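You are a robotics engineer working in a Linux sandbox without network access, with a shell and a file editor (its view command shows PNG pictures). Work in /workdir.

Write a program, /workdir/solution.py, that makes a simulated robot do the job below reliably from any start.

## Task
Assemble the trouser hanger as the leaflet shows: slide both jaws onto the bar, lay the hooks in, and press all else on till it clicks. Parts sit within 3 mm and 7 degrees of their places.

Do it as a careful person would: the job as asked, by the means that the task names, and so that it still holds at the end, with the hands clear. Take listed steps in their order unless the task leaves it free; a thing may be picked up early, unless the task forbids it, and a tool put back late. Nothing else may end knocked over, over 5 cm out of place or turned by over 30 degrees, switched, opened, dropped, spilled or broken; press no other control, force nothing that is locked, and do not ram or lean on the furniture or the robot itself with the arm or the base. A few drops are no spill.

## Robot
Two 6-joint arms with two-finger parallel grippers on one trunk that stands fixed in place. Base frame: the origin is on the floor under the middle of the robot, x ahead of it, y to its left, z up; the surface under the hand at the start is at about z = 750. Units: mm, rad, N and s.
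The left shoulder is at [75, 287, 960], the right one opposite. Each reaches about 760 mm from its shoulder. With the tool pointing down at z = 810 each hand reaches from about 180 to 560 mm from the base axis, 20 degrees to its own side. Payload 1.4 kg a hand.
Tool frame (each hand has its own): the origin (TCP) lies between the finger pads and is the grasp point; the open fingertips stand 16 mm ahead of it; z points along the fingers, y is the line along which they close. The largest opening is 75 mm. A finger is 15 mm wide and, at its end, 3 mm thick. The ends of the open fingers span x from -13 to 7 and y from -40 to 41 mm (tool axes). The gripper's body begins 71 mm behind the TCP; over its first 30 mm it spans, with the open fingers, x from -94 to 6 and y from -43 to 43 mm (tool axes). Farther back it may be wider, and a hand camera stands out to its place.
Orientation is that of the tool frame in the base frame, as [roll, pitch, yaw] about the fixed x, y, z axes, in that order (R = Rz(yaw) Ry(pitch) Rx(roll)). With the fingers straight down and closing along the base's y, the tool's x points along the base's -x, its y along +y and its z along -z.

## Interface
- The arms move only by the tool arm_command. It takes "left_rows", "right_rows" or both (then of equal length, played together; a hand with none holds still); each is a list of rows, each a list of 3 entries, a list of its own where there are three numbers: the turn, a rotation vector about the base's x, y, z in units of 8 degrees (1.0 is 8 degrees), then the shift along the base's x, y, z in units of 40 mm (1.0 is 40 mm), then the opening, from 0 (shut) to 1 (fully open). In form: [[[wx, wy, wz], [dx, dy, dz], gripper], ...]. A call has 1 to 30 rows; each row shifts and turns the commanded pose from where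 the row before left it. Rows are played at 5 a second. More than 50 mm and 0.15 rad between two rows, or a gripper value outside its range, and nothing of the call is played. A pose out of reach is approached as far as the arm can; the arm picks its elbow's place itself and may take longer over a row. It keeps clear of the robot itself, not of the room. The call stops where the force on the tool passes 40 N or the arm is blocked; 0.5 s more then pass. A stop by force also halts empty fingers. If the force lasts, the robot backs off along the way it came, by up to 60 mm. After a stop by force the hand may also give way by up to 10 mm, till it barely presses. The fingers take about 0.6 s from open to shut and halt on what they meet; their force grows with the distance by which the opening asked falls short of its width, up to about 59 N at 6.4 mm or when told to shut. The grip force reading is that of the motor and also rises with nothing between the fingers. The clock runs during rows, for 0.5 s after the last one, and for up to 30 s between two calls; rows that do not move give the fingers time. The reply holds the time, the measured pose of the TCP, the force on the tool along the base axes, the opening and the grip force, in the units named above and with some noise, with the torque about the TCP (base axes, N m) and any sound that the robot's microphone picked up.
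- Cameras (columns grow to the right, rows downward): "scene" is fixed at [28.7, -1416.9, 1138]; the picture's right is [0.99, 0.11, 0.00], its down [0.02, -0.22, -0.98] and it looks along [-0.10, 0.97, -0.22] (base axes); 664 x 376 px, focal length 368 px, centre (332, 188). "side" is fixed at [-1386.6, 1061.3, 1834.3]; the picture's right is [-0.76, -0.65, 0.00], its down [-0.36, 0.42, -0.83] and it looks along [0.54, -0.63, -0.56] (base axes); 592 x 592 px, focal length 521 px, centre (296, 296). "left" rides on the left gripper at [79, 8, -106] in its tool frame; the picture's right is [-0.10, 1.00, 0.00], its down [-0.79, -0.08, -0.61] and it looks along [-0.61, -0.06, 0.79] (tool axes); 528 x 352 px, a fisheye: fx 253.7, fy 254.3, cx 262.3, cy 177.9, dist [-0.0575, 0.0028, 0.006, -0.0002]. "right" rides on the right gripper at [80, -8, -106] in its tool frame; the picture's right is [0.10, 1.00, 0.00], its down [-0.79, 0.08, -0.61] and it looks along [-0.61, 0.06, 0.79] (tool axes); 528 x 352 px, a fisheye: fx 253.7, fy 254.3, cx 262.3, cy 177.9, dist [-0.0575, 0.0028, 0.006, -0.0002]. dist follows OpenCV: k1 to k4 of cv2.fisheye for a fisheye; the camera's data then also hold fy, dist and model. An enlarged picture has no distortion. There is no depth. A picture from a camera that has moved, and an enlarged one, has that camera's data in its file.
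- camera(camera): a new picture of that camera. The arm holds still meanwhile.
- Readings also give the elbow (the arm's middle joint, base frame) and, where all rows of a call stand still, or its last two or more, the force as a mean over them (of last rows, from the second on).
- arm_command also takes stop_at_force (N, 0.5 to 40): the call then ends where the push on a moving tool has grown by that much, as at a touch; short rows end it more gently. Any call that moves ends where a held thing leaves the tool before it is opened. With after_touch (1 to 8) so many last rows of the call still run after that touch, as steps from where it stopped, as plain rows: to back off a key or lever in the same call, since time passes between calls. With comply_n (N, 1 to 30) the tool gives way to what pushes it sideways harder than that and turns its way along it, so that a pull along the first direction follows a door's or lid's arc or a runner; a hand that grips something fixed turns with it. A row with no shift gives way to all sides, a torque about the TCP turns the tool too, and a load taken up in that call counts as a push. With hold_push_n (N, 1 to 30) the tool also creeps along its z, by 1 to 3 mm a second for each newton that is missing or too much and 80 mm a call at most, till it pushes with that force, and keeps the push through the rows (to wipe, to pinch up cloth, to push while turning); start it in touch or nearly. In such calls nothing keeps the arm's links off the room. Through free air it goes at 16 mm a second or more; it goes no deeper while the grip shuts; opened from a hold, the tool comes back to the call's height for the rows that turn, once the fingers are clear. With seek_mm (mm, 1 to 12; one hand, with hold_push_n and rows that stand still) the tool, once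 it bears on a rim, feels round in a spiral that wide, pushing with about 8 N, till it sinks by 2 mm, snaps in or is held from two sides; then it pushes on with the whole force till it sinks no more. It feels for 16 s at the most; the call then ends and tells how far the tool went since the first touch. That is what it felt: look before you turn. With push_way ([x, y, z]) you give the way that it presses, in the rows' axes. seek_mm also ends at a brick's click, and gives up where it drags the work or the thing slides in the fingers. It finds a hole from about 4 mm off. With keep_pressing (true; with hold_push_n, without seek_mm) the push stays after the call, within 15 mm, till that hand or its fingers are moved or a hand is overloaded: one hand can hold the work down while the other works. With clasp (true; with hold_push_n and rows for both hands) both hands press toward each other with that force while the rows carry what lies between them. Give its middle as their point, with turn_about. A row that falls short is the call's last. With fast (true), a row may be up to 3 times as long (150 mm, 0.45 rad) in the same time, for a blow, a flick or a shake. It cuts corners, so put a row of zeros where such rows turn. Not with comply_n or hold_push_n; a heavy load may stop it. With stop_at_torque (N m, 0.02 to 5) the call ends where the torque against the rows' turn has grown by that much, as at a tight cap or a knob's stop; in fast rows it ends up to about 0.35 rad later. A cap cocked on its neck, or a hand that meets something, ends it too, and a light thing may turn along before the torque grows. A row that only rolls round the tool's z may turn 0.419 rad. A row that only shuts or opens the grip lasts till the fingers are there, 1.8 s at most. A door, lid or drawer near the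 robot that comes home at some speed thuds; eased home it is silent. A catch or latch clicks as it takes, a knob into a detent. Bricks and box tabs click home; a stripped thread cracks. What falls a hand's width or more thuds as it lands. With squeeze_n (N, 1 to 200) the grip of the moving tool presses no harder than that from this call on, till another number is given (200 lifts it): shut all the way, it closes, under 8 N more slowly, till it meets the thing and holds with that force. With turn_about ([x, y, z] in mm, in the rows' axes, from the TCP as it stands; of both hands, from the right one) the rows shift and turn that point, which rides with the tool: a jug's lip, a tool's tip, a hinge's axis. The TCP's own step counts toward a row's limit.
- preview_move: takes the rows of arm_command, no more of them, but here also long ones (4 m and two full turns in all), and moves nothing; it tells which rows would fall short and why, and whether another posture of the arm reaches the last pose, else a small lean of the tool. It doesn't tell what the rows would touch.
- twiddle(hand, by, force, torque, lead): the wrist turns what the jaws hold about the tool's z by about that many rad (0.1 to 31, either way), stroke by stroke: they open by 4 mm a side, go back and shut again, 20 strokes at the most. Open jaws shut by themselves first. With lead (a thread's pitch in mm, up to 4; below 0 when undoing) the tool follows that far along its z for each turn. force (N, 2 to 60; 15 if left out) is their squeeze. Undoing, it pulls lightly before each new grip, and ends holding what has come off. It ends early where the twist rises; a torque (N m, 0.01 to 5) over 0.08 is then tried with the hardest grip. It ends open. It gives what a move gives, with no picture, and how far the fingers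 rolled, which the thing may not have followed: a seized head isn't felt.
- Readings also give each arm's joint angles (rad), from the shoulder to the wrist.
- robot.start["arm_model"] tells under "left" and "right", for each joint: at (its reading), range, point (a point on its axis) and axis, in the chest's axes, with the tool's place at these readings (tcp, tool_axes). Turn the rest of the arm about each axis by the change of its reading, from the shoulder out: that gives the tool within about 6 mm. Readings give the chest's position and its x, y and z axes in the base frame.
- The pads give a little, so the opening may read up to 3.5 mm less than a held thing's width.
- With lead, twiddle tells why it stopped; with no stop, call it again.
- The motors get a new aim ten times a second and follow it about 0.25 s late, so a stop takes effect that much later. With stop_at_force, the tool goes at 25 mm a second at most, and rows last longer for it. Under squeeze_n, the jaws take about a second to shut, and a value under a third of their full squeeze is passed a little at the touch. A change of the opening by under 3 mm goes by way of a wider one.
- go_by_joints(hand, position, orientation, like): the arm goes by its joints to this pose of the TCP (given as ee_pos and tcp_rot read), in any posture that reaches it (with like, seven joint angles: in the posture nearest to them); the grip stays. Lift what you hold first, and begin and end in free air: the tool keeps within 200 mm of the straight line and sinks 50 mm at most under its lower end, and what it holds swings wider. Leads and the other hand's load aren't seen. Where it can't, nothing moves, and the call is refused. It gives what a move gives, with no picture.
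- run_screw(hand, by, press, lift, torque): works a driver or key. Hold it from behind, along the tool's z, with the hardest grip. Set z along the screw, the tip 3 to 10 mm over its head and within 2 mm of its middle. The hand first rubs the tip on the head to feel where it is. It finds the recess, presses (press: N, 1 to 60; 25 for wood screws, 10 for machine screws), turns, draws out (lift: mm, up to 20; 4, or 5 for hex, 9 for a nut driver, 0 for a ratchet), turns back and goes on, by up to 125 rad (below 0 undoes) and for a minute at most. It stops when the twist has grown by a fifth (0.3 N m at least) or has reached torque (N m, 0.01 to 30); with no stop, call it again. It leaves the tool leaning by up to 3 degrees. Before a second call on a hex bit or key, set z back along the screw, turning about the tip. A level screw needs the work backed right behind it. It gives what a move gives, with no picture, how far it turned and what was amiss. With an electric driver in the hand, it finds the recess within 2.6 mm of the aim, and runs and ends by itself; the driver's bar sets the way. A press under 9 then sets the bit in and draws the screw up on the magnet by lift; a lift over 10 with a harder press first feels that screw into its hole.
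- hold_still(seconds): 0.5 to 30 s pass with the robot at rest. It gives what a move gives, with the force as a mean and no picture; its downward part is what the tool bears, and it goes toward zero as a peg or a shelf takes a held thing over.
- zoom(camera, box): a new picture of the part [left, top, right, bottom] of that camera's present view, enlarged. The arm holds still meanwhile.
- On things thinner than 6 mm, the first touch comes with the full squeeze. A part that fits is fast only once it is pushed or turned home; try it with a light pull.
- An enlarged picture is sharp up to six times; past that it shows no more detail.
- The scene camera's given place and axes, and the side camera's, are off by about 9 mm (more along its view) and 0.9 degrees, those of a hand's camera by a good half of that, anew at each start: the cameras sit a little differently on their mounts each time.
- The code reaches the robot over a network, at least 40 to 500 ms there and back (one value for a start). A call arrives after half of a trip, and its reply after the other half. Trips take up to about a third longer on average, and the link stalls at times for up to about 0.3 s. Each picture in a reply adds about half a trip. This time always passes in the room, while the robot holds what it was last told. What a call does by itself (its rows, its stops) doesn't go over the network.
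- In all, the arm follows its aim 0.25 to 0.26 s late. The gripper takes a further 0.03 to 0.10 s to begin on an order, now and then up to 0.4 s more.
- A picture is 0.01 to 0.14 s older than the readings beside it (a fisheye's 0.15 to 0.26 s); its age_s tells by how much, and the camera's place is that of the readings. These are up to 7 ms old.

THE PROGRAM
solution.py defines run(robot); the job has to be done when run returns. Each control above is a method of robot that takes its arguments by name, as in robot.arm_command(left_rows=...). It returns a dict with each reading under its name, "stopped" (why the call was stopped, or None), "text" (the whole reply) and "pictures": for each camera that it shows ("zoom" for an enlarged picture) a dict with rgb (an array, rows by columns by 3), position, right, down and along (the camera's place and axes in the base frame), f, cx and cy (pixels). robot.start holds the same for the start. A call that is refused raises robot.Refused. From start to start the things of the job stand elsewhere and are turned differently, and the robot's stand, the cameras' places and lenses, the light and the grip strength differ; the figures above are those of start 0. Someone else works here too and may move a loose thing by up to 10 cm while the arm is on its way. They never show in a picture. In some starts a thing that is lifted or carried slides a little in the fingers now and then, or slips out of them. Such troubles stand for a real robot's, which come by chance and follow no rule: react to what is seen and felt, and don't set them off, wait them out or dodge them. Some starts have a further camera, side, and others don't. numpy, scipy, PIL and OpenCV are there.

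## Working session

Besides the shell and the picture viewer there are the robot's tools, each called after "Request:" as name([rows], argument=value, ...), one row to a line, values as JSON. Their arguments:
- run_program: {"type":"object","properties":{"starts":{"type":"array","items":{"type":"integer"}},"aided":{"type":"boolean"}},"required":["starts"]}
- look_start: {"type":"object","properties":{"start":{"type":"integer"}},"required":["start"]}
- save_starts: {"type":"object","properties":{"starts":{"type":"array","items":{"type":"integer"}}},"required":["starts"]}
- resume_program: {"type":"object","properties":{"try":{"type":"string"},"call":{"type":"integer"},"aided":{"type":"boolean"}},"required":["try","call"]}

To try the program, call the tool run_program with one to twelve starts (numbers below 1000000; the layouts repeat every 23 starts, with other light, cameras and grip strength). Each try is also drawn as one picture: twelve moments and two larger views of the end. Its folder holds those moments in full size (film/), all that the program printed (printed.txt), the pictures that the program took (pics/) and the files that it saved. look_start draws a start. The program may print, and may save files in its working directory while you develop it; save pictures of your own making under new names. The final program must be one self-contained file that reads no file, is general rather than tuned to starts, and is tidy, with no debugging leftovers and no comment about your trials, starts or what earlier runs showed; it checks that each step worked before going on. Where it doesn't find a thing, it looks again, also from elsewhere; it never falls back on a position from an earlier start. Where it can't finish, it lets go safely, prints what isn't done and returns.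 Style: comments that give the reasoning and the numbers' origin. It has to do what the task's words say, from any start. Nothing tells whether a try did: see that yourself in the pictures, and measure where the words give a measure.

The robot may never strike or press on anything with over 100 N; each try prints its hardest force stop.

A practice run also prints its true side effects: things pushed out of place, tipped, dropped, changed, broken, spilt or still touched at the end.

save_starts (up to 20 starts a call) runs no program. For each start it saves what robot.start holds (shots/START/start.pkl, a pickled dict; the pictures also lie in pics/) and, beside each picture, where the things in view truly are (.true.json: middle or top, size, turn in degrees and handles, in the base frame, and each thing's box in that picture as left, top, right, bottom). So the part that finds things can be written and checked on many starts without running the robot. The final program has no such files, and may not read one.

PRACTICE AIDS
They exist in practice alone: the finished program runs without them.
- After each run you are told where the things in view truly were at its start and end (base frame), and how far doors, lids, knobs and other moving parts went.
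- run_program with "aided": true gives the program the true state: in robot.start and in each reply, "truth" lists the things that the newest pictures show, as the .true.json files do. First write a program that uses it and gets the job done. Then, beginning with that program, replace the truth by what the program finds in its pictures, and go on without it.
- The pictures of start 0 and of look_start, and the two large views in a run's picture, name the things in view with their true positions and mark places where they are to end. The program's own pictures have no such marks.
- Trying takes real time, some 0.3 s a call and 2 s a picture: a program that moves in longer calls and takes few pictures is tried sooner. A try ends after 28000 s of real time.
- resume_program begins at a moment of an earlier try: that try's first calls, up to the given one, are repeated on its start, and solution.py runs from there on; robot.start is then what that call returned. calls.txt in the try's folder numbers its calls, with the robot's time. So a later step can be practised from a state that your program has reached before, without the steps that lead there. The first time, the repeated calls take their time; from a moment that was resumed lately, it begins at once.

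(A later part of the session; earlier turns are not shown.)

```bash
cd /workdir; cat src/70_handling.py src/75_fitting.py
```

```text
# --------------------------------------------------------------------------------------
# Handling: looking round, taking a part up and putting it down
# --------------------------------------------------------------------------------------

# Fingertips' place, heading and lean (degrees) of the left hand; the right one mirrors them.  Together the
# views show all of the bench that the arms can reach, most of it twice, and the postures are varied enough
# to calibrate the arms.
SURVEY = [((330, 70, 920), -20, 0), ((260, 200, 900), 10, 0), ((340, 250, 900), 40, 0), ((400, 170, 850), 65, 5),
          ((490, 250, 880), 30, 5), ((560, 250, 920), 30, 25), ((450, 310, 880), -40, 0)]
PARKED = ((230, 460, 900), 45, 0)


def mirrored(arm, tip, heading, lean):
    return hand_pose(np.array(tip) * [1, arm.sign, 1], arm.sign * np.radians(heading), np.radians(lean))


def nearest_equal(kind, T, like):
    return min(equal_poses(kind, T), key=lambda equal: abs(wrap(yaw_of(equal) - yaw_of(like))))


def apart(shape, A, B):
    """How far a point of the shape moves, at most, from pose A to pose B."""
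    return np.linalg.norm(apply(A, shape.corners) - apply(B, shape.corners), axis=1).max()


class Handling:
    def __init__(self, robot):
        self.arms = [Arm(robot, side) for side in ("left", "right")]
        self.bench = Bench(self.arms)

    def park(self, arm):
        T = mirrored(arm, *PARKED)
        if np.linalg.norm(arm.T[:3, 3] - T[:3, 3]) > 40:
            arm.travel(T)

    def go(self, arm, T, opening=None):
        """Only one arm is over the work at a time."""
        self.park(self.arms[arm is self.arms[0]])
        arm.travel(T, opening)

    def approach(self, arm, T, opening=None):
        """Goes over a place and makes sure that nothing has been moved there meanwhile."""
        self.go(arm, T, opening)
        before = {part: part.centre for part in self.bench.parts}
        self.bench.scan(arm)
        for part in self.bench.parts:
            if np.linalg.norm(part.centre - before.get(part, np.inf)) > 8 \
                    and np.linalg.norm(part.centre - arm.tip) < part.shape.radius + 90:
                raise Setback(f"the {part} has been moved")

    def survey(self):
        views = []
        for arm in self.arms:
            best = 0.0
            for station in SURVEY:
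                self.go(arm, mirrored(arm, *station), 75 if best < 0.88 else 0)
                if best < 0.88:
                    share, mount = find_fingertips(arm)
                    if share > max(best, 0.5):
                        best = share
                        arm.set_mount(mount)
                views.append((arm, arm.q, arm.body().shape, self.bench.scan(arm, again=True)))
        self.bench.weed()
        for arm, q, hand, view in views:
            view.T = arm.camera(q)
            self.bench.note_mat(view, Body(hand, arm.tool(q)))

    def viewpoints(self, point, height=130):
        """Arms and poses from which to look at a place from several sides."""
        for arm in sorted(self.arms, key=lambda arm: np.linalg.norm(point - arm.kin.shoulder)):
            x, y, _ = point - arm.kin.shoulder
            for turn in (0, 0.9, -0.9):
                heading = math.atan2(y, x) + turn
                for lean in (0, 0.2, 0.4, 0.6):
                    back = 1.3 * height * math.tan(lean) * np.array([math.cos(heading), math.sin(heading)])
                    T = hand_pose(np.r_[point[:2] - back, TABLE + height], heading, lean)
                    if arm.strain(T) < np.inf:
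                        yield arm, T
                        break

    def look_for(self, kind):
        """Looks where the part was last seen, then everywhere, and from other places than before."""
        last_seen = self.bench.last_seen.pop(kind.name, None)
        stations = [] if last_seen is None else list(self.viewpoints(last_seen))[:4]
        for y, x in itertools.product((420, 140, -140, -420), (330, 520, 680)):
            stations += itertools.islice(self.viewpoints(np.array([x, y, TABLE])), 1)
        for arm, T in stations:
            self.go(arm, T, 75)
            self.bench.scan(arm)
            if kind not in self.bench.missing():
                return
        raise Setback(f"a {kind.name} is not to be found")

    def locate(self, arm, part, reach=10):
        """Takes a close look at a part that lies on the bench."""
        view = arm.zoom(part.centre, part.shape.radius + reach)
        body = Body(part.shape, part.T)
        others = [arm.body()] + [other for other in self.bench.parts if other is not part]
        turns = np.arange(-2, 3) * min(3, 100 / part.shape.radius)
        body.T = best_of(search(view, body, others, reach, turns))[1]
        share = fit(view, body, others, [6, 6, 6, 1.5, 1.5, 5]).share
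        if share < 0.55 and part in self.bench.parts:
            self.bench.lose(part)
        if part not in self.bench.parts:
            raise Setback(f"the {part} is no longer where it was")
        self.bench.note(arm, part, inv(view.T) @ body.T, share)

    def straddle(self, part, option):
        """Brings the open fingers down on both sides of a part."""
        arm, hold, _, tool = option.grip
        self.approach(arm, option.T @ tool, hold.width + SPARE_OPENING)
        self.locate(arm, part)
        T = nearest_equal(part.kind, part.T, option.T)
        arm.glide(shift(z=min(part.shape.high[2], 15) + 4 - hold.z) @ T @ tool)
        self.locate(arm, part, 5)
        part.T = nearest_equal(part.kind, part.T, option.T)
        part.touched()
        arm.trim(part.T @ tool, TIP, 0.8, 0.7, 1.5)
        if np.linalg.norm(arm.tip - apply(part.T @ tool, TIP)) > 2.5:
            raise Setback(f"the fingers did not get round the {part}")

    def draw_in(self, part, take, leave):
        """A part that is held askew sits badly, so it is held gently and kept just over the mat."""
        arm = take.grip.arm
        self.straddle(part, take)
        step = leave.T[:3, 3] - take.T[:3, 3]
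        part.T = shift(*step) @ part.T
        self.bench.lose(part)  # it may turn, and has to be found anew
        try:
            arm.fingers(0, squeeze_n=10)
            end = shift(*step) @ arm.T
            arm.glide(shift(z=3) @ end, step=5)
            while arm.T[2, 3] > end[2, 3] + 0.5 and arm.tap(2):
                pass
        finally:
            arm.fingers(take.grip.hold.width + SPARE_OPENING, squeeze_n=200)
        arm.rise()

    def pick(self, part, option):
        arm, hold = option.grip[:2]
        self.straddle(part, option)
        arm.fingers(0)
        if abs(arm.width - hold.width) > 5:
            raise Setback(f"the fingers missed the {part}")
        arm.load, arm.take = part, option
        part.ride_on(arm)
        part.local = shift(y=-apply(part.local, hold[:3])[1]) @ part.local  # closing has centred it
        arm.rise()
        self.check_load(arm, arm.zoom(part.centre, part.shape.radius + 8), 3)

    def check_load(self, arm, view, reach=2):
        """Finds how the part sits in the fingers.  Its height is known best from where it was taken up."""
        part = arm.load
        result = fit(view, part, [arm.body()] + self.bench.parts, [1.5, 1.5, 0.4, 2, 2, 3], apply(inv(part.local), TIP),
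                     (reach, 1.5, 0.8, 0.4, 0.4))
        if result.share < 0.5 or abs(arm.width - arm.take.grip.hold.width) > 5:
            raise Setback(f"the {part} has slipped")

    def let_go(self, arm, spare=SPARE_OPENING):
        part, arm.load = arm.load, None
        if part:
            part.ride_on(None)
        arm.fingers(arm.width + spare)
        arm.rise()

    def put(self, option):
        arm = option.grip.arm
        part = arm.load
        tool = option.T @ inv(part.local)
        self.approach(arm, tool)
        arm.glide(shift(z=2) @ tool)
        while arm.lowest(arm.T) > -4 and arm.tap(2):
            pass
        self.let_go(arm)
        self.locate(arm, part)
# --------------------------------------------------------------------------------------
# Fitting a part to the hanger
# --------------------------------------------------------------------------------------

PRESSES = (4, 10, 17, 24)  # N, in turn till it clicks; the joints add up to 10 N, and the arm stops at 40
# Where a part is tried if it catches on a rim: mm along and across the line of sight, which is the less sure.
TRIALS = ((0, 0), (0, 0), (0.9, 0), (-0.9, 0), (0, 0.8), (0, -0.8), (1.8, 0), (-1.8, 0))
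JAW_PLAY = 5.0  # the fingers push a jaw without gripping it, so that it can follow the bar


class Fitting(Handling):
    frame_astray = False

    @property
    def frame(self):
        return next(part for part in self.bench.parts if part.kind is FRAME)

    def base_of(self, seat):
        return self.frame if seat.on is None else seat.on.part

    def sight_hanger(self, view, arm, point, reach=0):
        """Locates the hanger, most exactly near a point of it: first as a whole, then the jaws, which have play."""
        frame, others = self.frame, [arm.body()] + self.bench.parts
        frame.touched()
        x, y, _ = apply(frame.T, point)
        frame.T = flat(x, y, yaw_of(frame.T)) @ shift(*-np.asarray(point[:2]))
        if reach:
            frame.T = best_of(search(view, frame, others, reach, (-2, 0, 2), point))[1]
        if fit(view, frame, others, [3, 3, 0.3, 0.5, 0.5, 3], point, riders=self.bench.riders(frame)).share < 0.45:
            self.frame_astray = True
            raise Setback("the frame is no longer where it was")
        for jaw in [part for part in self.bench.riders(frame) if part.kind is JAW]:
            x, y, _ = jaw.local[:3, 3]  # the bar leaves it 0.6 mm to either side
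            jaw.local = pose(rot(yaw_of(jaw.local) * UP), (x, np.clip(y, -0.6, 0.6), 0))
            fit(view, jaw, others, [1, 0.2, 0.1, 0.3, 0.1, 1], (0, 0, 6), riders=self.bench.riders(jaw))

    def find_hanger(self):
        """Looks for the frame with all that is on it, whose patch in a picture is no longer that of one part."""
        frame = self.frame
        before, riders = frame.T, self.bench.riders(frame)
        for arm, T in self.viewpoints(frame.centre, 170):
            self.go(arm, T, 75)
            view, others = arm.zoom(before[:3, 3], 300), [arm.body()] + riders
            guesses = []
            for turn in np.radians(range(-60, 61, 4)):
                frame.T = flat(*before[:2, 3], yaw_of(before) + turn)
                guesses += search(view, frame, others, 115, per_mm=0.4)
            for _, frame.T in sorted(guesses, key=lambda guess: -guess[0])[:3]:
                if fit(view, frame, others, [20, 20, 4, 1, 1, 6], None, (9, 7, 5, 3, 2, 1.5, 1, 0.6), riders).share > 0.6:
                    self.frame_astray = False
                    return
            frame.T = before
        raise Setback("the frame is not to be found")

    def look_at(self, arm, seat, reach=0):
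        point = apply(seat.in_frame, seat.key)
        view = arm.zoom(apply(self.frame.T, point) + 10 * UP, 42 if seat.on is None and not reach else 60)
        self.sight_hanger(view, arm, point, reach)
        if arm.load:
            self.check_load(arm, view)
        return view

    def offset(self, seat, part):
        """Where the part's key point is, from its place."""
        return apply(inv(self.base_of(seat).T @ seat.local) @ part.T, seat.key) - seat.key

    def tool_over(self, seat, part, height):
        return self.base_of(seat).T @ seat.local @ shift(z=height) @ inv(part.local)

    def insert(self, seat, option):
        arm = option.grip.arm
        part = arm.load
        part.T = part.T @ inv(option.T) @ nearest_equal(part.kind, option.T, self.frame.T)
        if part.kind is LEVER:  # it hides its jaw, so that is first looked at from beside
            self.approach(arm, shift(*self.frame.T[:3, 0] * -0.42 * seat.in_frame[0, 3]) @ self.tool_over(seat, part, 0))
            self.look_at(arm, seat, 8)
            self.go(arm, self.tool_over(seat, part, 0))
        else:
            self.approach(arm, self.tool_over(seat, part, 0))
            self.look_at(arm, seat, 8)
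        for trial in TRIALS:
            if self.bring_home(arm, seat, trial):
                break
        else:
            raise Setback(f"the {seat} does not go in")
        self.let_go(arm, 9)
        part.ride_on(self.base_of(seat))
        part.local, part.seat, seat.part = seat.local, seat, part
        if not self.sits(self.look_at(arm, seat, 4), arm, seat):
            note("DOES NOT SIT")

    def bring_home(self, arm, seat, trial):
        """One try at lowering the held part past its rims and pressing it home.  True if it got there."""
        part, clicks = arm.load, arm.clicks

        def height():
            return self.offset(seat, part)[2]

        for entry in seat.entries:
            if height() < entry - 2.5 and entry != seat.entries[-1]:
                continue
            self.line_up(arm, seat, entry, trial)
            note('aligned', self.offset(seat, part))
            while height() > entry - 2 and arm.clicks == clicks and arm.tap(1.5):
                pass
            if height() > max(entry - 2, 2.5):
                arm.press(2)  # enough to slide down a chamfer
            note('entered', self.offset(seat, part))
            if height() > max(entry - 2, 2.5):
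                # It stands on the rim, whose height is known.  That tells the distance, which a picture does not.
                sight = part.centre - arm.camera(arm.q)[:3, 3]
                part.T = shift(*sight / sight[2] * np.clip(entry - height(), -2, 0.7)) @ part.T
                note('RIM')
                return False
        if height() > 2.5:
            self.look_at(arm, seat)
            arm.glide(self.tool_over(seat, part, 0), step=3)
        for force in PRESSES if seat.clicks else PRESSES[:1]:
            arm.press(force)
            note('pressed', force, self.offset(seat, part))
            if arm.clicks > clicks or height() > 5:
                break
        return arm.clicks > clicks if seat.clicks else height() < 2.5

    def line_up(self, arm, seat, entry, trial):
        """Holds the part just over a rim, so that the shoulder alone, which also draws it in, lowers it inside."""
        part, hover = arm.load, 1.7
        if self.offset(seat, part)[2] > entry + 6:
            arm.glide(self.tool_over(seat, part, entry + 3.5))
        for _ in range(6):  # the wrist has some play that no reading shows, so each few pulses need a new look
            self.look_at(arm, seat)
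            key, gap = apply(part.local, seat.key), self.offset(seat, part)[2] - entry
            descent = arm.kin.jacobian(arm.q, key)[:3, 1]
            aside = descent[:2] / descent[2] * np.clip(gap, 0.8, 2.6) + (arm.T[:2, :2] @ trial)
            goal = shift(*aside, hover) @ self.tool_over(seat, part, entry)
            if gap < 0.4:
                arm.trim(shift(z=hover - gap) @ arm.T, key, 1.5, 0.9, 3)
            elif arm.trim(goal, key, 0.45, 1.1, 1.0, pulses=0):
                return
            arm.trim(goal, key, 0.35, 0.9, 0.8, pulses=3)

    def sits(self, view, arm, seat):
        """Whether the picture shows the part in its seat."""
        body = Body(seat.kind.shape, seat.part.T)
        others = [arm.body()] + [part for part in self.bench.parts if part is not seat.part]
        share = fit(view, body, others, [1, 1, 1, 1.5, 1.5, 2], seat.key).share
        note('sits', str(seat), share, self.offset(seat, body), np.degrees(rotvec((inv(seat.part.T) @ body.T)[:3, :3])))
        return share > 0.45 and np.linalg.norm(self.offset(seat, body)) < 2

    def slide_on(self, seat, option):
        """Sets a jaw down just off the bar's end, whose taper leads it on, and pushes it to its place."""
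        arm = option.grip.arm
        jaw, frame, start = arm.load, self.frame, seat.stations[0]
        end = (math.copysign(STOP_PLACE, start[0, 3]), 0, 6)

        def look(reach):
            view = arm.zoom(apply(frame.T, end), 75)
            self.sight_hanger(view, arm, end, reach)
            self.check_load(arm, view)
            return frame.T @ start @ inv(jaw.local)

        self.approach(arm, frame.T @ start @ inv(jaw.local))
        arm.glide(shift(z=3) @ look(8))
        arm.trim(shift(z=1) @ look(0), TIP, 1, 1, 1)
        arm.tap(1)
        tool = inv(jaw.local)
        arm.load = None
        jaw.ride_on(frame)
        jaw.seat, seat.part = seat, jaw
        arm.fingers(option.grip.hold.width + JAW_PLAY)
        self.push_jaw(arm, seat, tool)

    def push_jaw(self, arm, seat, tool):
        """With the fingers loosely round the jaw at `tool`, moves it along the bar, looking after each push."""
        jaw, frame, place = seat.part, self.frame, seat.local[0, 3]
        frame_at_first = frame.T
        for _ in range(10):
            x = jaw.local[0, 3]
            if abs(place - x) < 0.9:
                break
            step = np.clip(place - x, -22, 22) if abs(place - x) > 25 else (place - x) - 2.5 * np.sign(place - x) * (abs(place - x) > 6)
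            goal = frame.T @ shift(x + step + np.sign(step) * JAW_PLAY / 2, 0, 1.5) @ tool
            if abs(place - x) > 6:
                arm.glide(goal, step=4)
            else:
                arm.trim(goal, TIP, 0.5, 2, 2, pulses=5)
            jaw.local = shift(step) @ jaw.local
            self.sight_jaw(arm, jaw, abs(step) + 3)
            note('jaw', jaw.local[:3, 3], np.degrees(yaw_of(jaw.local)))
            if apart(frame.shape, frame.T, frame_at_first) > 30:
                raise Setback(f"the {seat} jams and pushes the frame away")
        self.let_go(arm, 4)

    def sight_jaw(self, arm, jaw, reach):
        """Locates a jaw and the frame each by itself."""
        frame, others = self.frame, [arm.body()] + self.bench.parts
        point = (math.copysign(JAW_PLACE, jaw.local[0, 3]), 0, 6)
        view = arm.zoom(apply(frame.T, point), 90)
        jaw.ride_on(None)
        try:
            jaw.T = best_of(search(view, jaw, others, 7, (-3, 0, 3)))[1]
            share = fit(view, jaw, others, [3, 3, 0.3, 1, 0.5, 3], (0, 0, 6), riders=self.bench.riders(jaw)).share
            self.sight_hanger(view, arm, point, reach)
        finally:
            jaw.ride_on(frame)
        if share < 0.45:
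            raise Setback("a jaw is not where it should be")
        return view
```

```bash
cd /workdir; cat src/80_job.py src/50_bench.py; cat dev/dbg.py
```

```text
# --------------------------------------------------------------------------------------
# The job
# --------------------------------------------------------------------------------------

class Job(Fitting):
    def __init__(self, robot):
        super().__init__(robot)
        self.steps = leaflet_steps()
        self.seats = [seat for step in self.steps for seat in step]
        self.site = None

    def seat_for(self, part):
        """Of two like parts the left one goes to the left seat."""
        seats = sorted((seat for seat in self.seats if seat.kind is part.kind and seat.part is None),
                       key=lambda seat: (self.site @ seat.in_frame)[1, 3])
        parts = sorted((other for other in self.bench.parts if other.kind is part.kind and other.seat is None),
                       key=lambda other: other.centre[1])
        return seats[min(parts.index(part), len(seats) - 1)]

    def reserved(self):
        """The cells of the map that the hanger, and fingers at work on it, will need."""
        layer = np.zeros(self.bench.CELLS, np.uint8)
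        for outline in outlines(FRAME.shape, self.site) + [apply(self.site, footprints(seat)) for seat in self.seats]:
            self.bench.paint(layer, outline, 1, 24)
        return layer > 0

    def obstacles(self, outlines, but):
        return in_the_way([part for part in self.bench.parts
                           if part.carrier is None and part not in (self.frame, but)], outlines)

    def ways_to_seat(self, seat):
        """The grips that seat the part about as easily as the best one does."""
        relief = Relief(self.bench, [part for part in self.bench.parts if part is self.frame or part.seat])
        options = relief.options(seat.kind, self.site @ seat.stations[0], seating=True)
        return [option for option in options if option.effort < min(other.effort for other in options) + 1.5]

    def onward_grips(self, part):
        return [leave._replace(blockers=set()) for leave in self.ways_to_seat(self.seat_for(part))]

    def set_aside(self, part, waiting=()):
        """Moves a part to a free spot from which it can be seated, or first a part that hems it in."""
        relief = Relief(self.bench, [part])
        takes = [take for take in relief.options(part.kind, part.T) if not take.blockers & set(waiting)]
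        lifted = stopover(relief, part, takes, self.onward_grips(part), self.reserved())
        way = lifted or way_in(relief, part)
        if way is None or (way[0].blockers | way[1].blockers) & set(waiting):
            raise Setback(f"no way to move the {part}")
        if way[0].blockers | way[1].blockers:
            self.set_aside(next(iter(way[0].blockers | way[1].blockers)), (*waiting, part))
        elif lifted:
            self.pick(part, way[0])
            self.put(way[1])
        else:
            self.draw_in(part, *way)

    def move_frame(self):
        frame = self.frame
        obstacles = self.obstacles(outlines(FRAME.shape, self.site), frame)
        relief = Relief(self.bench, [part for part in self.bench.parts if part is frame or part.seat])
        way = direct_way(relief.options(FRAME, frame.T), relief.options(FRAME, self.site))
        if way is None:
            raise Setback("no way to move the frame")
        obstacles += way[0].blockers | way[1].blockers
        if obstacles:
            self.set_aside(obstacles[0])
        else:
            self.pick(frame, way[0])
            self.put(way[1])

    def advance(self, seat):
        """Does one handling that brings the seat nearer to being filled."""
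        for kind in (FRAME, seat.kind):
            if kind in self.bench.missing():
                return self.look_for(kind)
        if self.frame_astray:
            return self.find_hanger()
        frame = self.frame
        if self.site is None:
            self.site = choose_site(self.bench, frame, [seat for seat in self.seats if seat.part is None])
        if apart(frame.shape, frame.T, self.site) > 18:
            return self.move_frame()
        self.site = frame.T
        part = next(part for part in self.bench.loose(seat.kind) if self.seat_for(part) is seat)
        leaves = [leave._replace(blockers=leave.blockers - {part}) for leave in self.ways_to_seat(seat)]
        way = direct_way(Relief(self.bench, [part]).options(part.kind, part.T), leaves)
        obstacles = self.obstacles([apply(frame.T, footprints(seat))], part)
        if way is None:
            return self.set_aside(part)
        obstacles += way[0].blockers | way[1].blockers
        if obstacles:
            return self.set_aside(obstacles[0])
        self.pick(part, way[0])
        (self.slide_on if seat.kind is JAW else self.insert)(seat, way[1])
        self.site = frame.T

    def recover(self):
        """After a setback: a part that is still held goes back onto the mat, and the hands go up."""
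        for arm in self.arms:
            part = arm.load
            if part and arm.width < 3:
                arm.load = None
                self.bench.lose(part)
            elif part:
                self.put(spot_near(Relief(self.bench, [part] + self.bench.riders(part)), part, arm.take) or arm.take)
            elif arm.lowest(arm.T) < CARRY - 6:
                self.let_go(arm, 4)

    def assemble(self):
        for seat in self.seats:
            for _ in range(14):
                try:
                    self.recover()
                    if seat.part is not None:
                        break
                    self.advance(seat)
                except Setback as setback:
                    print(setback)
            else:
                print("gave up at", seat)
                return
        for arm in self.arms:
            self.park(arm)
        print("done")
# --------------------------------------------------------------------------------------
# What is known of the bench
# --------------------------------------------------------------------------------------

class Part(Body):
    def __init__(self, kind, T):
        super().__init__(kind.shape, T)
        self.kind = kind
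        self.seat = None  # its place in the hanger, once it is there
        self.stay = object()  # stands for its present stay at one spot; renewed whenever it may have moved
        self.sighting = None

    def __str__(self):
        return self.kind.name

    def touched(self):
        self.stay, self.sighting = object(), None


def outlines(shape, T):
    return [apply(T, piece) for piece in shape.pieces]


def in_the_way(parts, convex_outlines, gap=9.0):
    """The parts that, seen from above, come nearer than `gap` to one of the outlines."""
    hulls = [ConvexHull(outline[:, :2]).equations for outline in convex_outlines]
    return [part for part in parts if any(
        (apply(part.T, part.shape.points[::4])[:, :2] @ h[:, :2].T + h[:, 2]).max(axis=1).min() < gap for h in hulls)]


def overlap(a, b):
    return np.linalg.norm(a.centre - b.centre) < a.shape.radius + b.shape.radius and any(
        in_the_way([one], outlines(other.shape, other.T), -1.5) for one, other in ((a, b), (b, a)))


def levelled(T, eye, middle):
    """Pose T, slid along the line of sight till it lies on the bench: a picture tells distance least well."""
    centre = apply(T, middle)
    x, y, _ = eye + (centre - eye) * (TABLE + middle[2] - eye[2]) / (centre[2] - eye[2])
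    return flat(x, y, yaw_of(T)) @ shift(*-middle[:2])


Sighting = collections.namedtuple("Sighting", "arm q shape stay relative share", defaults=[0.9])


def calibrate(arms, sightings):
    """Finds the arms' errors such that each part lies on the bench, and at one spot for all who saw it."""
    size = len(Arm.SPREAD)
    marks, records = {}, []
    for s in sightings:
        long = s.shape.radius > 100  # both ends of the frame count, as it also shows its direction well
        for k, point in enumerate([(0, 0, 8)] + [(x, 0, 6) for x in (-140, 140)] if long else [s.shape.middle]):
            records.append((s, point, marks.setdefault((s.stay, k), len(marks))))
    spots = np.full((len(marks), 2), np.nan)
    for softness in (12, 4, 3):
        H = np.diag(np.r_[np.tile(1 / Arm.SPREAD ** 2, len(arms)), np.full(spots.size, 1e-6)])
        gradient = np.r_[np.concatenate([-arm.errors / Arm.SPREAD ** 2 for arm in arms]), np.zeros(spots.size)]
        for _, group in itertools.groupby(records, lambda record: id(record[0].q)):
            group = list(group)
            arm, q = group[0][0][:2]
            camera, leverage = arm.camera(q), arm.leverage(q)
            tool, points, axes = arm.kin.chain(arm.true_joints(q))
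            for s, point, mark in group:
                seen = apply(camera @ s.relative, point)
                if np.isnan(spots[mark, 0]):
                    spots[mark] = seen[:2]
                joints = np.cross(axes, seen - points).T
                J = np.hstack([joints, joints * leverage, np.eye(3), -skew(seen - arm.kin.shoulder), tool[:3, :3],
                               -skew(seen - apply(tool, TIP)) @ tool[:3, :3], -np.eye(3)[:, :2]])
                # Distance follows from the apparent size, whose edges are good to about 0.1 mm.
                ray, distance = unit(seen - camera[:3, 3]), np.linalg.norm(seen - camera[:3, 3])
                noise_along = distance * (0.004 + 0.12 / s.shape.radius)
                W = np.linalg.inv((0.5 + 0.002 * distance) ** 2 * np.eye(3) + noise_along ** 2 * np.outer(ray, ray))
                miss = np.r_[spots[mark], TABLE + point[2]] - seen
                W /= 1 + miss @ W @ miss / softness ** 2 if arm.errors.any() else 1
                index = np.r_[arms.index(arm) * size + np.arange(size), len(arms) * size + 2 * mark + np.arange(2)]
                H[np.ix_(index, index)] += J.T @ W @ J
                gradient[index] += J.T @ W @ miss
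        change = np.linalg.solve(H, gradient)
        for k, arm in enumerate(arms):
            arm.errors = arm.errors + change[k * size:(k + 1) * size]
        spots += change[len(arms) * size:].reshape(-1, 2)


def find_fingertips(arm):
    """Where the camera sits, from where it sees the fingertips: (share of edges found, its pose in the tool)."""
    view = arm.zoom(arm.tip, 48)
    view.T = arm.stated_mount
    tips = Body(fingertips_shape(arm.width), np.eye(4))
    roots = Body(Shape("black", finger_pieces(arm.width - 3, [(3, -20, 8, 8)] + FINGER[2:]), spacing=20), np.eye(4))
    roots.ride_on(tips)
    results = []
    for farther in (0, -4, 4, -8, 8, -12, 12):
        tips.T = pose(p=farther * unit(TIP - view.eye))
        for reach in (18, 4):
            tips.T = best_of(search(view, tips, [roots], reach))[1]
        share = fit(view, tips, [roots], [9, 9, 9, 0.3, 0.3, 0.5], TIP, (2, 2, 1.2, 0.7, 0.5, 0.4)).share
        results.append((share, inv(tips.T) @ view.T))
    return best_of(results)


class Bench:
    """The parts that were found, and a map of where bare mat has been seen."""

    CELL, CORNER, CELLS = 2.0, np.array([0.0, -750.0]), (500, 750)

    def __init__(self, arms):
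        self.arms, self.parts, self.sightings, self.last_seen = arms, [], [], {}
        self.mat = np.zeros(self.CELLS, np.uint8)

    def cells(self, points):
        index = np.clip((points[:, :2] - self.CORNER) // self.CELL, 0, np.array(self.CELLS) - 1).astype(int)
        return index[:, 0], index[:, 1]

    def paint(self, layer, points, value, margin):
        hull = cv2.convexHull(np.stack(self.cells(points)[::-1], axis=1).astype(np.int32))
        cv2.fillConvexPoly(layer, hull, value)
        cv2.polylines(layer, [hull], True, value, max(1, round(2 * margin / self.CELL)))

    def loose(self, kind):
        return [part for part in self.parts if part.kind is kind and part.carrier is None]

    def riders(self, base):
        return [rider for part in self.parts if part.carrier is base for rider in (part, *self.riders(part))]

    def missing(self):
        return [kind for kind in KINDS if sum(part.kind is kind for part in self.parts) < 1 + (kind in TWINS)]

    def note_mat(self, view, hand):
        """Glare, parts and fingers can only hide the mat, so one picture that shows it is enough."""
        shown = cv2.erode(((likeness(view.image, "mat") > 0.5) & ~view.silhouette([hand], 3)).astype(np.uint8), None)
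        index = np.argwhere(self.mat == 0)
        points = np.c_[(index + 0.5) * self.CELL + self.CORNER, np.full(len(index), TABLE)]
        steep = np.linalg.norm(points - view.eye, axis=1) < 1.8 * (view.eye[2] - TABLE)
        index, pixels = index[steep], view.project(points[steep])
        inside = view.inside(pixels)
        self.mat[tuple(index[inside].T)] = shown[tuple(pixels[inside].astype(int).T[::-1])]

    def note(self, arm, part, relative, share):
        """Takes in a sighting of a part that lies on the bench; it also serves to calibrate the arm."""
        part.sighting = Sighting(arm, arm.q, part.shape, part.stay, relative, share)
        self.sightings.append(part.sighting)
        calibrate(self.arms, self.sightings)
        for known in self.parts:
            if known.sighting is not None:
                camera = known.sighting.arm.camera(known.sighting.q)
                known.T = levelled(camera @ known.sighting.relative, camera[:3, 3], known.shape.middle)

    def scan(self, arm, again=False):
        """Examines the patches in the hand's view; those of known parts only if asked to look `again`."""
        wide = arm.picture()
        if not again:
            self.forget_absent(wide, arm.body())
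        known = [arm.body()] + ([] if again else self.parts)
        patches = [(colour, wide.project(patch)) for colour, patch in blobs(wide, known)]
        below = wide.project(wide.eye - UP)
        # The nearest come first: what they tell of the arm's errors helps with the others.
        for colour, pixels in sorted(patches, key=lambda p: np.linalg.norm(p[1].mean(axis=0) - below)):
            wide.T = arm.camera(arm.q)
            patch = wide.on_plane(pixels, TABLE + 8)
            centre, radius = enclosing_ball(patch)
            area = cv2.contourArea(patch[:, :2].astype(np.float32))
            part_sized = 80 < area < 9000 and radius < (190 if area > 2500 else 70)
            if not part_sized or np.linalg.norm(centre - wide.eye) > min(1.8 * (wide.eye[2] - TABLE), 430):
                continue
            if not (again or self.missing() or np.linalg.norm((centre - arm.tip)[:2]) < radius + 50):
                continue
            view = arm.zoom(centre, radius + 15)
            found = recognise(view, colour, patch, [arm.body()])
            if found:
                share, kind, T = found
                part = self.identify(Part(kind, levelled(T, view.eye, kind.shape.middle)), arm, again)
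                if part is not None:
                    self.note(arm, part, inv(view.T) @ T, share)
        wide.T = arm.camera(arm.q)
        if not again:
            self.note_mat(wide, arm.body())
        return wide

    def lose(self, part):
        self.parts.remove(part)
        self.last_seen[part.kind.name] = part.centre

    def forget_absent(self, view, hand):
        """Drops the loose parts in whose places the picture shows bare mat."""
        mat = likeness(view.image, "mat")
        for part in [p for p in self.parts if p.carrier is None and p.kind is not FRAME]:
            if np.linalg.norm(part.centre - view.eye) < 350 and share_in_sight(view, part, [hand]) > 0.9 \
                    and (mat[view.silhouette([part], 1)] > 0.5).mean() > (0.97 if part.kind is SPRING else 0.8):
                self.lose(part)

    def identify(self, new, arm, surveying):
        """The known part that the new one is, give or take the arms' errors, or else the new one itself."""
        distance = {part: np.linalg.norm(part.centre - new.centre) for part in self.loose(new.kind)}
        for part in sorted(distance, key=distance.get):
            in_this_picture = part.sighting is not None and part.sighting.q is arm.q
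            turn = wrap(np.degrees(yaw_of(part.T) - yaw_of(new.T)), new.kind.period)
            if distance[part] < (10 if in_this_picture else 45) and abs(turn) < 10:
                return part
        if not surveying:
            if any(part.carrier is not arm and part.shape.radius > new.shape.radius and overlap(part, new)
                   for part in self.parts):
                return None
            if new.kind not in self.missing():  # one too many: the nearest must have been moved here
                moved = min(distance, key=distance.get, default=None)
                if moved is None or distance[moved] > 130:
                    return None
                moved.touched()
                return moved
        self.parts.append(new)
        return new

    def weed(self):
        """A part that is half hidden may be taken for another.  Keeps what was seen most often and best."""
        support = collections.Counter()
        for sighting in self.sightings:
            support[sighting.stay] += sighting.share ** 4 * sighting.shape.radius ** 0.5
        candidates, self.parts = sorted(self.parts, key=lambda part: -support[part.stay]), []
        for part in candidates:
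            if part.kind in self.missing() and not any(overlap(part, other) for other in self.parts):
                self.parts.append(part)
        self.sightings = [s for s in self.sightings if any(s.stay is part.stay for part in self.parts)]
# ---- development harness: logging, checkpoints (never part of the final program)
import pickle,time,os,sys,traceback,json
np.set_printoptions(precision=2, suppress=True, linewidth=220)
CFG=globals().get('CFG',{})
class Spy:
    def __init__(s,robot): s._r=robot; s.start=robot.start; s.n=0; s.t=robot.start['time_s']; s.truth=robot.start.get('truth'); s.Refused=robot.Refused; s.calls=[]; s.pics=0
    def __getattr__(s,name):
        def f(**k):
            r=getattr(s._r,name)(**k); s.n+=1; s.t=r.get('time_s',s.t)
            if name in('zoom','camera'): s.pics+=1; s.truth=r.get('truth')
            s.calls.append((s.n,name,sys._getframe(2).f_code.co_name,k,{a:b for a,b in r.items() if a not in('pictures','text')}))
            extra=[a for a in r if a not in s.start and a!='truth' and 'joints allow' not in a and 'it has an f' not in a and 'mean force' not in a]
            extra=[a for a in extra if not a.startswith('stop') and a!='taken']
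            if extra or r['stopped']: note('REPLY',{a:r[a] for a in extra},r['stopped'] or '')
            return r
        return f
SPY=None; FITS=[]
_LOG=open('log.txt','w') if 'OFFLINE' not in globals() else sys.stdout
def note(*a): print(f'[{SPY.n} p{SPY.pics} {SPY.t:.0f}s]',*[np.round(x,2) if isinstance(x,float) else x for x in a],flush=True,file=_LOG)
_NAMES={id(k.shape):k.name for k in KINDS}
_TN={'frame':'white hanger frame','large hook':'large grey hook','small hook':'small grey hook','jaw':'blue hanger jaw','neck cover':'white neck cover','button':'red size button','pad':'black grip pad','lever':'white hanger lever','spring':'wide steel spring','end stop':'grey end stop'}
_fit=fit
def fit(view,body,others,slack,pivot=None,*aa,**k):
    T0=body.T.copy(); r=_fit(view,body,others,slack,pivot,*aa,**k); who=sys._getframe(1).f_code.co_name
    if who not in('find',) and id(body.shape) in _NAMES:
        d=inv(T0)@body.T; pv=body.shape.middle if pivot is None else np.asarray(pivot,float)
        FITS.append(dict(pic=SPY.pics,call=SPY.n,who=who,name=_NAMES[id(body.shape)],view=view.T.copy(),T0=T0,T=body.T.copy(),share=r.share,others=[(_NAMES.get(id(o.shape)) or float(2*np.abs(o.shape.pieces[0][:,1]).min()),o.T.copy()) for o in others if o is not body]))
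        if r.count==0 and who=='sight_hanger': pass
        elif r.share<0.7 or np.linalg.norm(apply(d,pv)-pv)>1.5 or np.linalg.norm(rotvec(d[:3,:3]))>0.035: note('   fit',who,_NAMES[id(body.shape)],f'{r.share:.2f}/{r.count}',apply(d,pv)-pv,np.degrees(rotvec(d[:3,:3])).round(1))
    return r
_ff=find_fingertips
def find_fingertips(arm):
    global fit
    keep,fit=fit,_fit
    try: r=_ff(arm)
    finally: fit=keep
    note('fingers',arm.side,float(r[0]),(r[1]@inv(arm.stated_mount))[:3,3]); return r
def _show(a):
    if isinstance(a,Option): return f'<{a.grip.arm.side} hold{tuple(np.round(a.grip.hold[:5],0).tolist())} lean {a.grip.lean} cost {a.cost:.1f} at {a.T[:2,3].round()} {np.degrees(yaw_of(a.T)):.0f}>'
    if isinstance(a,Arm): return a.side
    if isinstance(a,Kind): return a.name
    return str(a)
def _trace(cls,name):
    f=getattr(cls,name)
    def g(self,*a,**k): note('>>',name,*map(_show,a)); return f(self,*a,**k)
    setattr(cls,name,g)
for _n in('pick','put','insert','slide_on','set_aside','move_frame','draw_in','find_hanger','look_for','push_home','push_jaw','right','inspect'):
    if hasattr(Job,_n): _trace(Job,_n)
class _P(pickle.Pickler):
    def persistent_id(s,o):
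        if isinstance(o,Spy): return 'robot'
        if isinstance(o,Kind): return 'k'+o.name
        if isinstance(o,Shape) and id(o) in _NAMES: return 's'+_NAMES[id(o)]
        if isinstance(o,type) and globals().get(o.__name__) is o: return 'c'+o.__name__
class _U(pickle.Unpickler):
    def persistent_load(s,i):
        if i=='robot': return SPY
        if i[0]=='c': return globals()[i[1:]]
        k=next(k for k in KINDS if k.name==i[1:]); return k if i[0]=='k' else k.shape
def checkpoint(job):
    import gzip
    with gzip.open(f'ck_{SPY.t:.1f}.pkl','wb',1) as f: _P(f).dump((SPY.n,job))
    note('CHECKPOINT call',SPY.n,'cpu',round(time.process_time()))
def load_checkpoint(f):
    import gzip
    n,job=_U(gzip.open(f,'rb')).load()
    for old,new in zip(job.seats,[s for st in leaflet_steps() for s in st]):
        old.__dict__.update({k:v for k,v in new.__dict__.items() if k not in('part','on','clicked') or k not in old.__dict__})
    return n,job
_advance=Job.advance
def _adv(self,seat): checkpoint(self); note('==== advance',str(seat)); return _advance(self,seat)
Job.advance=_adv
def show_parts(job):
    for p in job.bench.parts: note('   part',str(p),p.centre,round(np.degrees(yaw_of(p.T))))
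def run(robot):
    global SPY
    import glob
    SPY=Spy(robot); t0=time.time()
    try:
        if SPY.t>0:
            fs=glob.glob(f'/workdir/runs/{CFG["resume"]}/ck_*.pkl'); f=min(fs,key=lambda f:abs(float(f.split('ck_')[1][:-4])-SPY.t)); print('resume',f,SPY.t)
            SPY.n,job=load_checkpoint(f)
        else:
            job=Job(SPY); job.survey(); show_parts(job); note('missing',[k.name for k in job.bench.missing()])
        main(job)
    except Exception: print(traceback.format_exc()[-900:])
    finally:
        pickle.dump(dict(fits=FITS,calls=SPY.calls,start={k:v for k,v in robot.start.items()}),open('data.pkl','wb')); print('real',round(time.time()-t0),'cpu',round(time.process_time()))
def main(job): job.assemble(); checkpoint(job)
def _sb(self,*a): Exception.__init__(self,*a); note('SETBACK',*a)
Setback.__init__=_sb
_lc=load_checkpoint
def load_checkpoint(f):
    n,job=_lc(f)
    if '/013_' in f: job.bench.weed()
    if not hasattr(job.bench,'last_seen'): job.bench.last_seen={}
    for a in job.arms:
        if not hasattr(a,'clicks'): a.breakaway=Arm.BREAKAWAY; a.clicks=0
    if '/015_' in f:
        for p in job.bench.parts:
            if p.seat is not None and p.kind is not JAW: p.local=p.seat.local
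    return n,job
```

```bash
cd /workdir; cat src/20_shapes.py; grep -n "^def \|^class \|    def " src/30_vision.py; ls runs | tail -30; ls start0/pics
```

```text
# --------------------------------------------------------------------------------------
# Shapes: every part is a union of convex pieces, each given by its corners
# --------------------------------------------------------------------------------------

def rect(x0, x1, y0, y1, z):
    return [(x0, y0, z), (x1, y0, z), (x1, y1, z), (x0, y1, z)]


def box(x0, x1, y0, y1, z0, z1):
    return rect(x0, x1, y0, y1, z0) + rect(x0, x1, y0, y1, z1)


def prism(outline, z0, z1):
    return [(x, y, z) for z in (z0, z1) for x, y in outline]


def circle(x, y, radius, z, corners=16):
    return [(x + radius * math.cos(a), y + radius * math.sin(a), z)
            for a in np.arange(corners) * 2 * np.pi / corners]


def arc(y, radius, first_degree, last_degree, count):
    return [(radius * math.cos(a), y + radius * math.sin(a))
            for a in np.radians(np.linspace(first_degree, last_degree, count))]


def pair(points, axis=0):
    """A piece and its mirror image."""
    return [np.array(points, float), np.array(points, float) * np.where(np.arange(3) == axis, -1, 1)]


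def band(line, width, height):
    """The pieces of a bent band with round ends."""
    line = np.array(line, float)
    side = unit(np.gradient(line, axis=0))[:, ::-1] * [1, -1] * width / 2
    return ([prism([*(line + side)[k:k + 2], *(line - side)[k:k + 2]], 0, height) for k in range(len(line) - 1)]
            + [circle(*end, width / 2, 0) + circle(*end, width / 2, height) for end in line[[0, -1]]])


class Shape:
    """A solid with points strewn along its edges.  `holes` are rims drawn on upper faces."""

    def __init__(self, colour, pieces, holes=(), fillet=0.0, spacing=1.0):
        self.colour, self.fillet = colour, fillet
        self.pieces = [np.array(p, float) for p in pieces]
        self.corners = np.vstack(self.pieces)
        self.low, self.high = self.corners.min(axis=0), self.corners.max(axis=0)
        self.middle = (self.low + self.high) / 2
        self.radius = np.linalg.norm(self.corners - self.middle, axis=1).max()
        planes, edges = [], []
        for piece in self.pieces:
            hull = ConvexHull(piece)
            planes.append(np.unique(hull.equations.round(5), axis=0))
            for i, neighbours in enumerate(hull.neighbors):
                for j in neighbours[neighbours > i]:
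                    n1, n2 = hull.equations[i, :3], hull.equations[j, :3]
                    if n1 @ n2 < 0.9995:
                        edges.append((*piece[np.intersect1d(hull.simplices[i], hull.simplices[j])], n1, n2, False))
        for hole in map(np.array, holes):
            edges += [(a, b, UP, unit(hole.mean(axis=0) - (a + b) / 2), True)
                      for a, b in zip(hole, np.roll(hole, 1, axis=0))]
        self.planes = np.vstack(planes).astype(np.float32)
        self.first_plane = np.cumsum([0] + [len(p) for p in planes[:-1]])
        samples = []
        for a, b, n1, n2, is_hole in edges:
            count = max(1, round(np.linalg.norm(b - a) / spacing))
            samples += [(*(a + (b - a) * (k + 0.5) / count), *(b - a), *n1, *n2, is_hole) for k in range(count)]
        points, along, n1, n2, is_hole = np.split(np.array(samples), [3, 6, 9, 12], axis=1)
        # Where a face runs on into a neighbouring piece there is no edge to be seen.
        cosine = np.sum(n1 * n2, axis=1, keepdims=True)
        real = np.ones(len(points), bool)
        for face, other in ((n1, n2), (n2, n1)):
            real &= self.distance(points + 0.2 * unit(other - cosine * face) - 0.1 * face) > 0
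        real |= is_hole[:, 0] > 0
        self.points, self.along, self.n1, self.n2, self.cosine = (
            a[real] for a in (points, unit(along), n1, n2, cosine))

    def distance(self, points):
        """A lower bound of each point's distance from the solid; negative inside."""
        height = points.astype(np.float32) @ self.planes[:, :3].T + self.planes[:, 3]
        return np.maximum.reduceat(height, self.first_plane, axis=1).min(axis=1)

    def hides(self, points, eye, grow):
        """Whether the solid, grown by `grow`, cuts the line from each point to the eye."""
        height = points.astype(np.float32) @ self.planes[:, :3].T + (self.planes[:, 3] - np.float32(grow))
        rate = (eye - points).astype(np.float32) @ self.planes[:, :3].T
        rate[np.abs(rate) < 1e-9] = 1e-9
        cut = -height / rate
        enter = np.maximum.reduceat(np.where(rate < 0, cut, 0), self.first_plane, axis=1)
        leave = np.minimum.reduceat(np.where(rate > 0, cut, 1), self.first_plane, axis=1)
        return (np.maximum(enter, 0) < leave).any(axis=1)

    def edges(self, eye):
        """Edge points that face the eye, with their outward direction across the line of sight."""
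        sight = unit(eye - self.points)
        f1, f2 = np.sum(sight * self.n1, axis=1), np.sum(sight * self.n2, axis=1)
        across = np.cross(sight, self.along)
        length = np.linalg.norm(across, axis=1, keepdims=True) + 1e-9
        corner = (self.n1 + self.n2) / (1 + self.cosine)
        across *= np.where(np.sum(across * corner, axis=1, keepdims=True) < 0, -1, 1) / length
        outline = np.minimum(f1, f2) < 0
        rounded = self.points + self.fillet * (np.where(outline[:, None], across, unit(corner)) - corner)
        keep = (np.maximum(f1, f2) > 0) & (outline | (self.cosine[:, 0] < 0.85)) & (length[:, 0] > 0.3)
        return [a[keep] for a in (self.points, rounded, across, self.along, outline)]


# All sizes below were measured by fitting the pieces to enlarged pictures of the parts.  Each part has the
# axes that the frame has in the finished hanger (x along the bar, y towards the large hook), and z = 0 where
# it stands on the bench.

def frame_shape():
    top, floor = 11.83, 2.35
    hub = pair(prism([(7.35, -20), (14.09, -20), (51.9, -8.03), (51.9, 8.03), (14.09, 13), (7.35, 13)], 0, top))
    slot = [box(-7.35, 7.35, -20, 8.33, 0, floor), box(-7.35, 7.35, 8.33, 14.08, 0, top)]
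    neck = (pair(box(7.34, 14.09, 13, 22.35, 0, top)) + pair(box(3.86, 14.09, 22.35, 44.07, 0, top))
            + pair(box(14.09, 17, 41.15, 44.07, 0, top)) + [box(-7.34, 7.34, 14.08, 44.07, 0, floor)])
    bar = (pair(box(51.9, 90, -8.03, 8.03, 2.3, 9.7))
           + pair(box(90, 160, -6.04, 6.04, 3.55, 8.53) + [(166, y, z) for y in (-3.3, 3.3) for z in (4.8, 7.2)]))
    post = [circle(0, 0, 2.5, floor) + circle(0, 0, 2.5, 16.5) + circle(0, 0, 1.74, 19.05)]
    return Shape("white", hub + slot + neck + bar + post, pair(circle(155, 0, 2.5, 8.53)), fillet=0.28)


def large_hook_shape():
    line = [(0, 50.55), (0.08, 53.7), (1.78, 58.2), (5.53, 62.7), (11.5, 66.9), (17.15, 71.2)]
    return Shape("grey", band(line + arc(88, 24, -33, 195, 20), 8.15, 10.45)
                 + [box(-3.47, 3.47, 22.1, 50.55, 3.8, 10.45), box(-6.96, 6.96, 14.5, 22.1, 3.8, 10.45)])


def small_hook_shape():
    line = [(0.11, -26), (-2.03, -30), (-7.19, -34)] + arc(-46, 14, 142, 380, 16)
    shank = [box(-6.95, 6.95, -20.65, 7.9, 2.55, 10.93), box(-6.95, 6.95, -27.94, -20.65, 0, 10.93)]
    return Shape("grey", band(line, 8.14, 10.93) + shank, [circle(0, 0, 3.1, 10.93)])


def jaw_shape():
    tunnel = pair(box(-18, 18, 6.6, 10, 2.5, 9.1), axis=1) + [box(-18, 18, -10, 10, 9.1, 11.6)]
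    hinge = pair(box(13.2, 18, -4, 4, 11.6, 19.8) + rect(14.75, 18, -2.2, 2.2, 22.6))
    pocket = pair(box(11.55, 13.95, -59.55, -44.45, 2.5, 5)) + [
        box(-13.95, 13.95, y0, y1, 2.5, 5) for y0, y1 in ((-44.45, -42), (-62, -59.55))]
    plate_and_ridge = [box(-18, 18, -62, 30, 0, 2.5), box(-11.95, 11.95, -2.5, 2.5, 11.6, 14.6)]
    return Shape("blue", plate_and_ridge + tunnel + hinge + pocket, pair(rect(12.33, 15.08, -30.66, -17.34, 2.5)))


def lever_shape():
    halves = ([(9.94, 30.1), (17, 22.1), (17, 4.64)], [(12.6, 4.64), (12.6, -4.64)], [(17, -4.64), (17, -12.05)],
              [(12.6, -12.05), (12.6, -33.85)], [(12.6, -33.85), (17, -41.8), (17, -57.75), (12.8, -61.9)])
    return Shape("white", [np.vstack(pair(prism(half, 3.9, 7.6))) for half in halves])


def spring_shape():
    outer = [(14.3, 0), (14.3, 17.4), (13.6, 19.5), (6.8, 20.8), (0, 20.85)]
    inner = [(13.1, 0), (13.1, 16.9), (12.7, 18.4), (6.7, 19.6), (0, 19.65)]
    return Shape("steel", [piece for k in range(4) for piece in pair(
        [(x, y, z) for x, z in outer[k:k + 2] + inner[k:k + 2] for y in (-6, 6)])])


def cover_shape():
    legs = pair(box(14.45, 17.5, -13.47, 13.47, 2.2, 10.75) + rect(15.8, 17.5, -13.47, 13.47, 0))
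    return Shape("white", [box(-17.5, 17.5, -13.47, 13.47, 10.75, 13)] + legs, fillet=0.22)


def stop_shape():
    legs = pair(box(-8, 8, 6.4, 9.8, 2, 9) + rect(-8, 8, 8, 9.8, 0), axis=1)
    return Shape("grey", [box(-8, 8, -9.8, 9.8, 9, 14.3)] + legs, fillet=0.3)


def pad_shape():
    return Shape("black", [box(-11, 11, -7, 7, 1.2, 7.7) + rect(-10, 10, -6, 6, 0)], fillet=0.1)


def button_shape():
    return Shape("red", [circle(0, 0, 11, 0, 48) + circle(0, 0, 11, 9.75, 48)], fillet=0.4)


# The hand, in the tool's axes.  Finger sections, measured in the other hand's pictures:
# z, x of the slanting front edge, thickness at the straight back edge (x = 6) and at the front edge.
FINGER = [(16, -5.8, 2.5, 2.5), (-4, -23, 5.7, 6.5), (-24, -41, 11, 18.5), (-44, -65.5, 19.2, 26.7), (-71, -94, 26, 30)]
TIP = np.array([0.0, 0.0, 16.0])  # the point between the ends of the fingers


def finger_pieces(width, sections):
    rings = [[(6, width / 2, z), (front, width / 2, z), (6, width / 2 + back_t, z), (front, width / 2 + front_t, z)]
             for z, front, back_t, front_t in sections]
    return [piece for a, b in zip(rings, rings[1:]) for piece in pair(a + b, axis=1)]


@functools.lru_cache(maxsize=None)
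def hand_shape(width):
    return Shape("black", finger_pieces(width, FINGER) + [box(-98, 8, -64, 64, -85, -71)], spacing=20)


def fingertips_shape(width):
    """The last 14 mm of the fingers, with the rounded corner that the hand's camera sees as their point."""
    face = [(4.2, 16, 2.5), (6, 14, 2.8), (-5.8, 16, 2.5), (6, 2, 4.5), (-17.8, 2, 5)]
    return Shape("black", pair([(x, width / 2 + y, z) for x, z, thick in face for y in (0, thick)], axis=1),
                 fillet=0.6, spacing=0.3)
5:class View:
8:    def __init__(self, picture, T):
17:    def image(self):
21:    def eye(self):
24:    def project(self, points):
32:    def on_plane(self, pixels, height):
40:    def inside(self, pixels):
46:    def sample(self, pixels):
50:    def silhouette(self, bodies, grow):
61:class Body:
64:    def __init__(self, shape, T):
68:    def T(self):
72:    def T(self, T):
76:    def centre(self):
79:    def ride_on(self, carrier):
85:def ramp(value, zero, one):
89:def likeness(rgb, colour):
105:def visible_edges(view, body, others, most):
125:def tone(rgb):
130:def match_edges(view, edges, colour, reach):
157:def fit(view, body, others, slack, pivot=None, reaches=(2, 1.2, 0.7, 0.4, 0.4), riders=()):
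191:def search(view, body, others, reach, degrees=(0,), pivot=None, per_mm=1.6):
233:def best_of(results):
237:def blobs(view, known):
252:def enclosing_ball(patch):
257:def share_in_sight(view, body, others):
267:def has_its_shade(view, body, others):
276:def find(view, kind, centre, reach, others):
296:def recognise(view, colour, patch, others):
013_start0
013_start1
013_start10
013_start11
013_start2
013_start3
013_start4
013_start5
013_start6
013_start7
013_start8
013_start9
014_start2
015_start2
016_start2
017_start2
018_start2
019_start2
020_start0
020_start1
020_start10
020_start11
020_start3
020_start4
020_start5
020_start6
020_start7
020_start8
020_start9
021_start1
000_left.json
000_left.png
000_right.json
000_right.png
000_scene.json
000_scene.png
000_side.json
000_side.png
```

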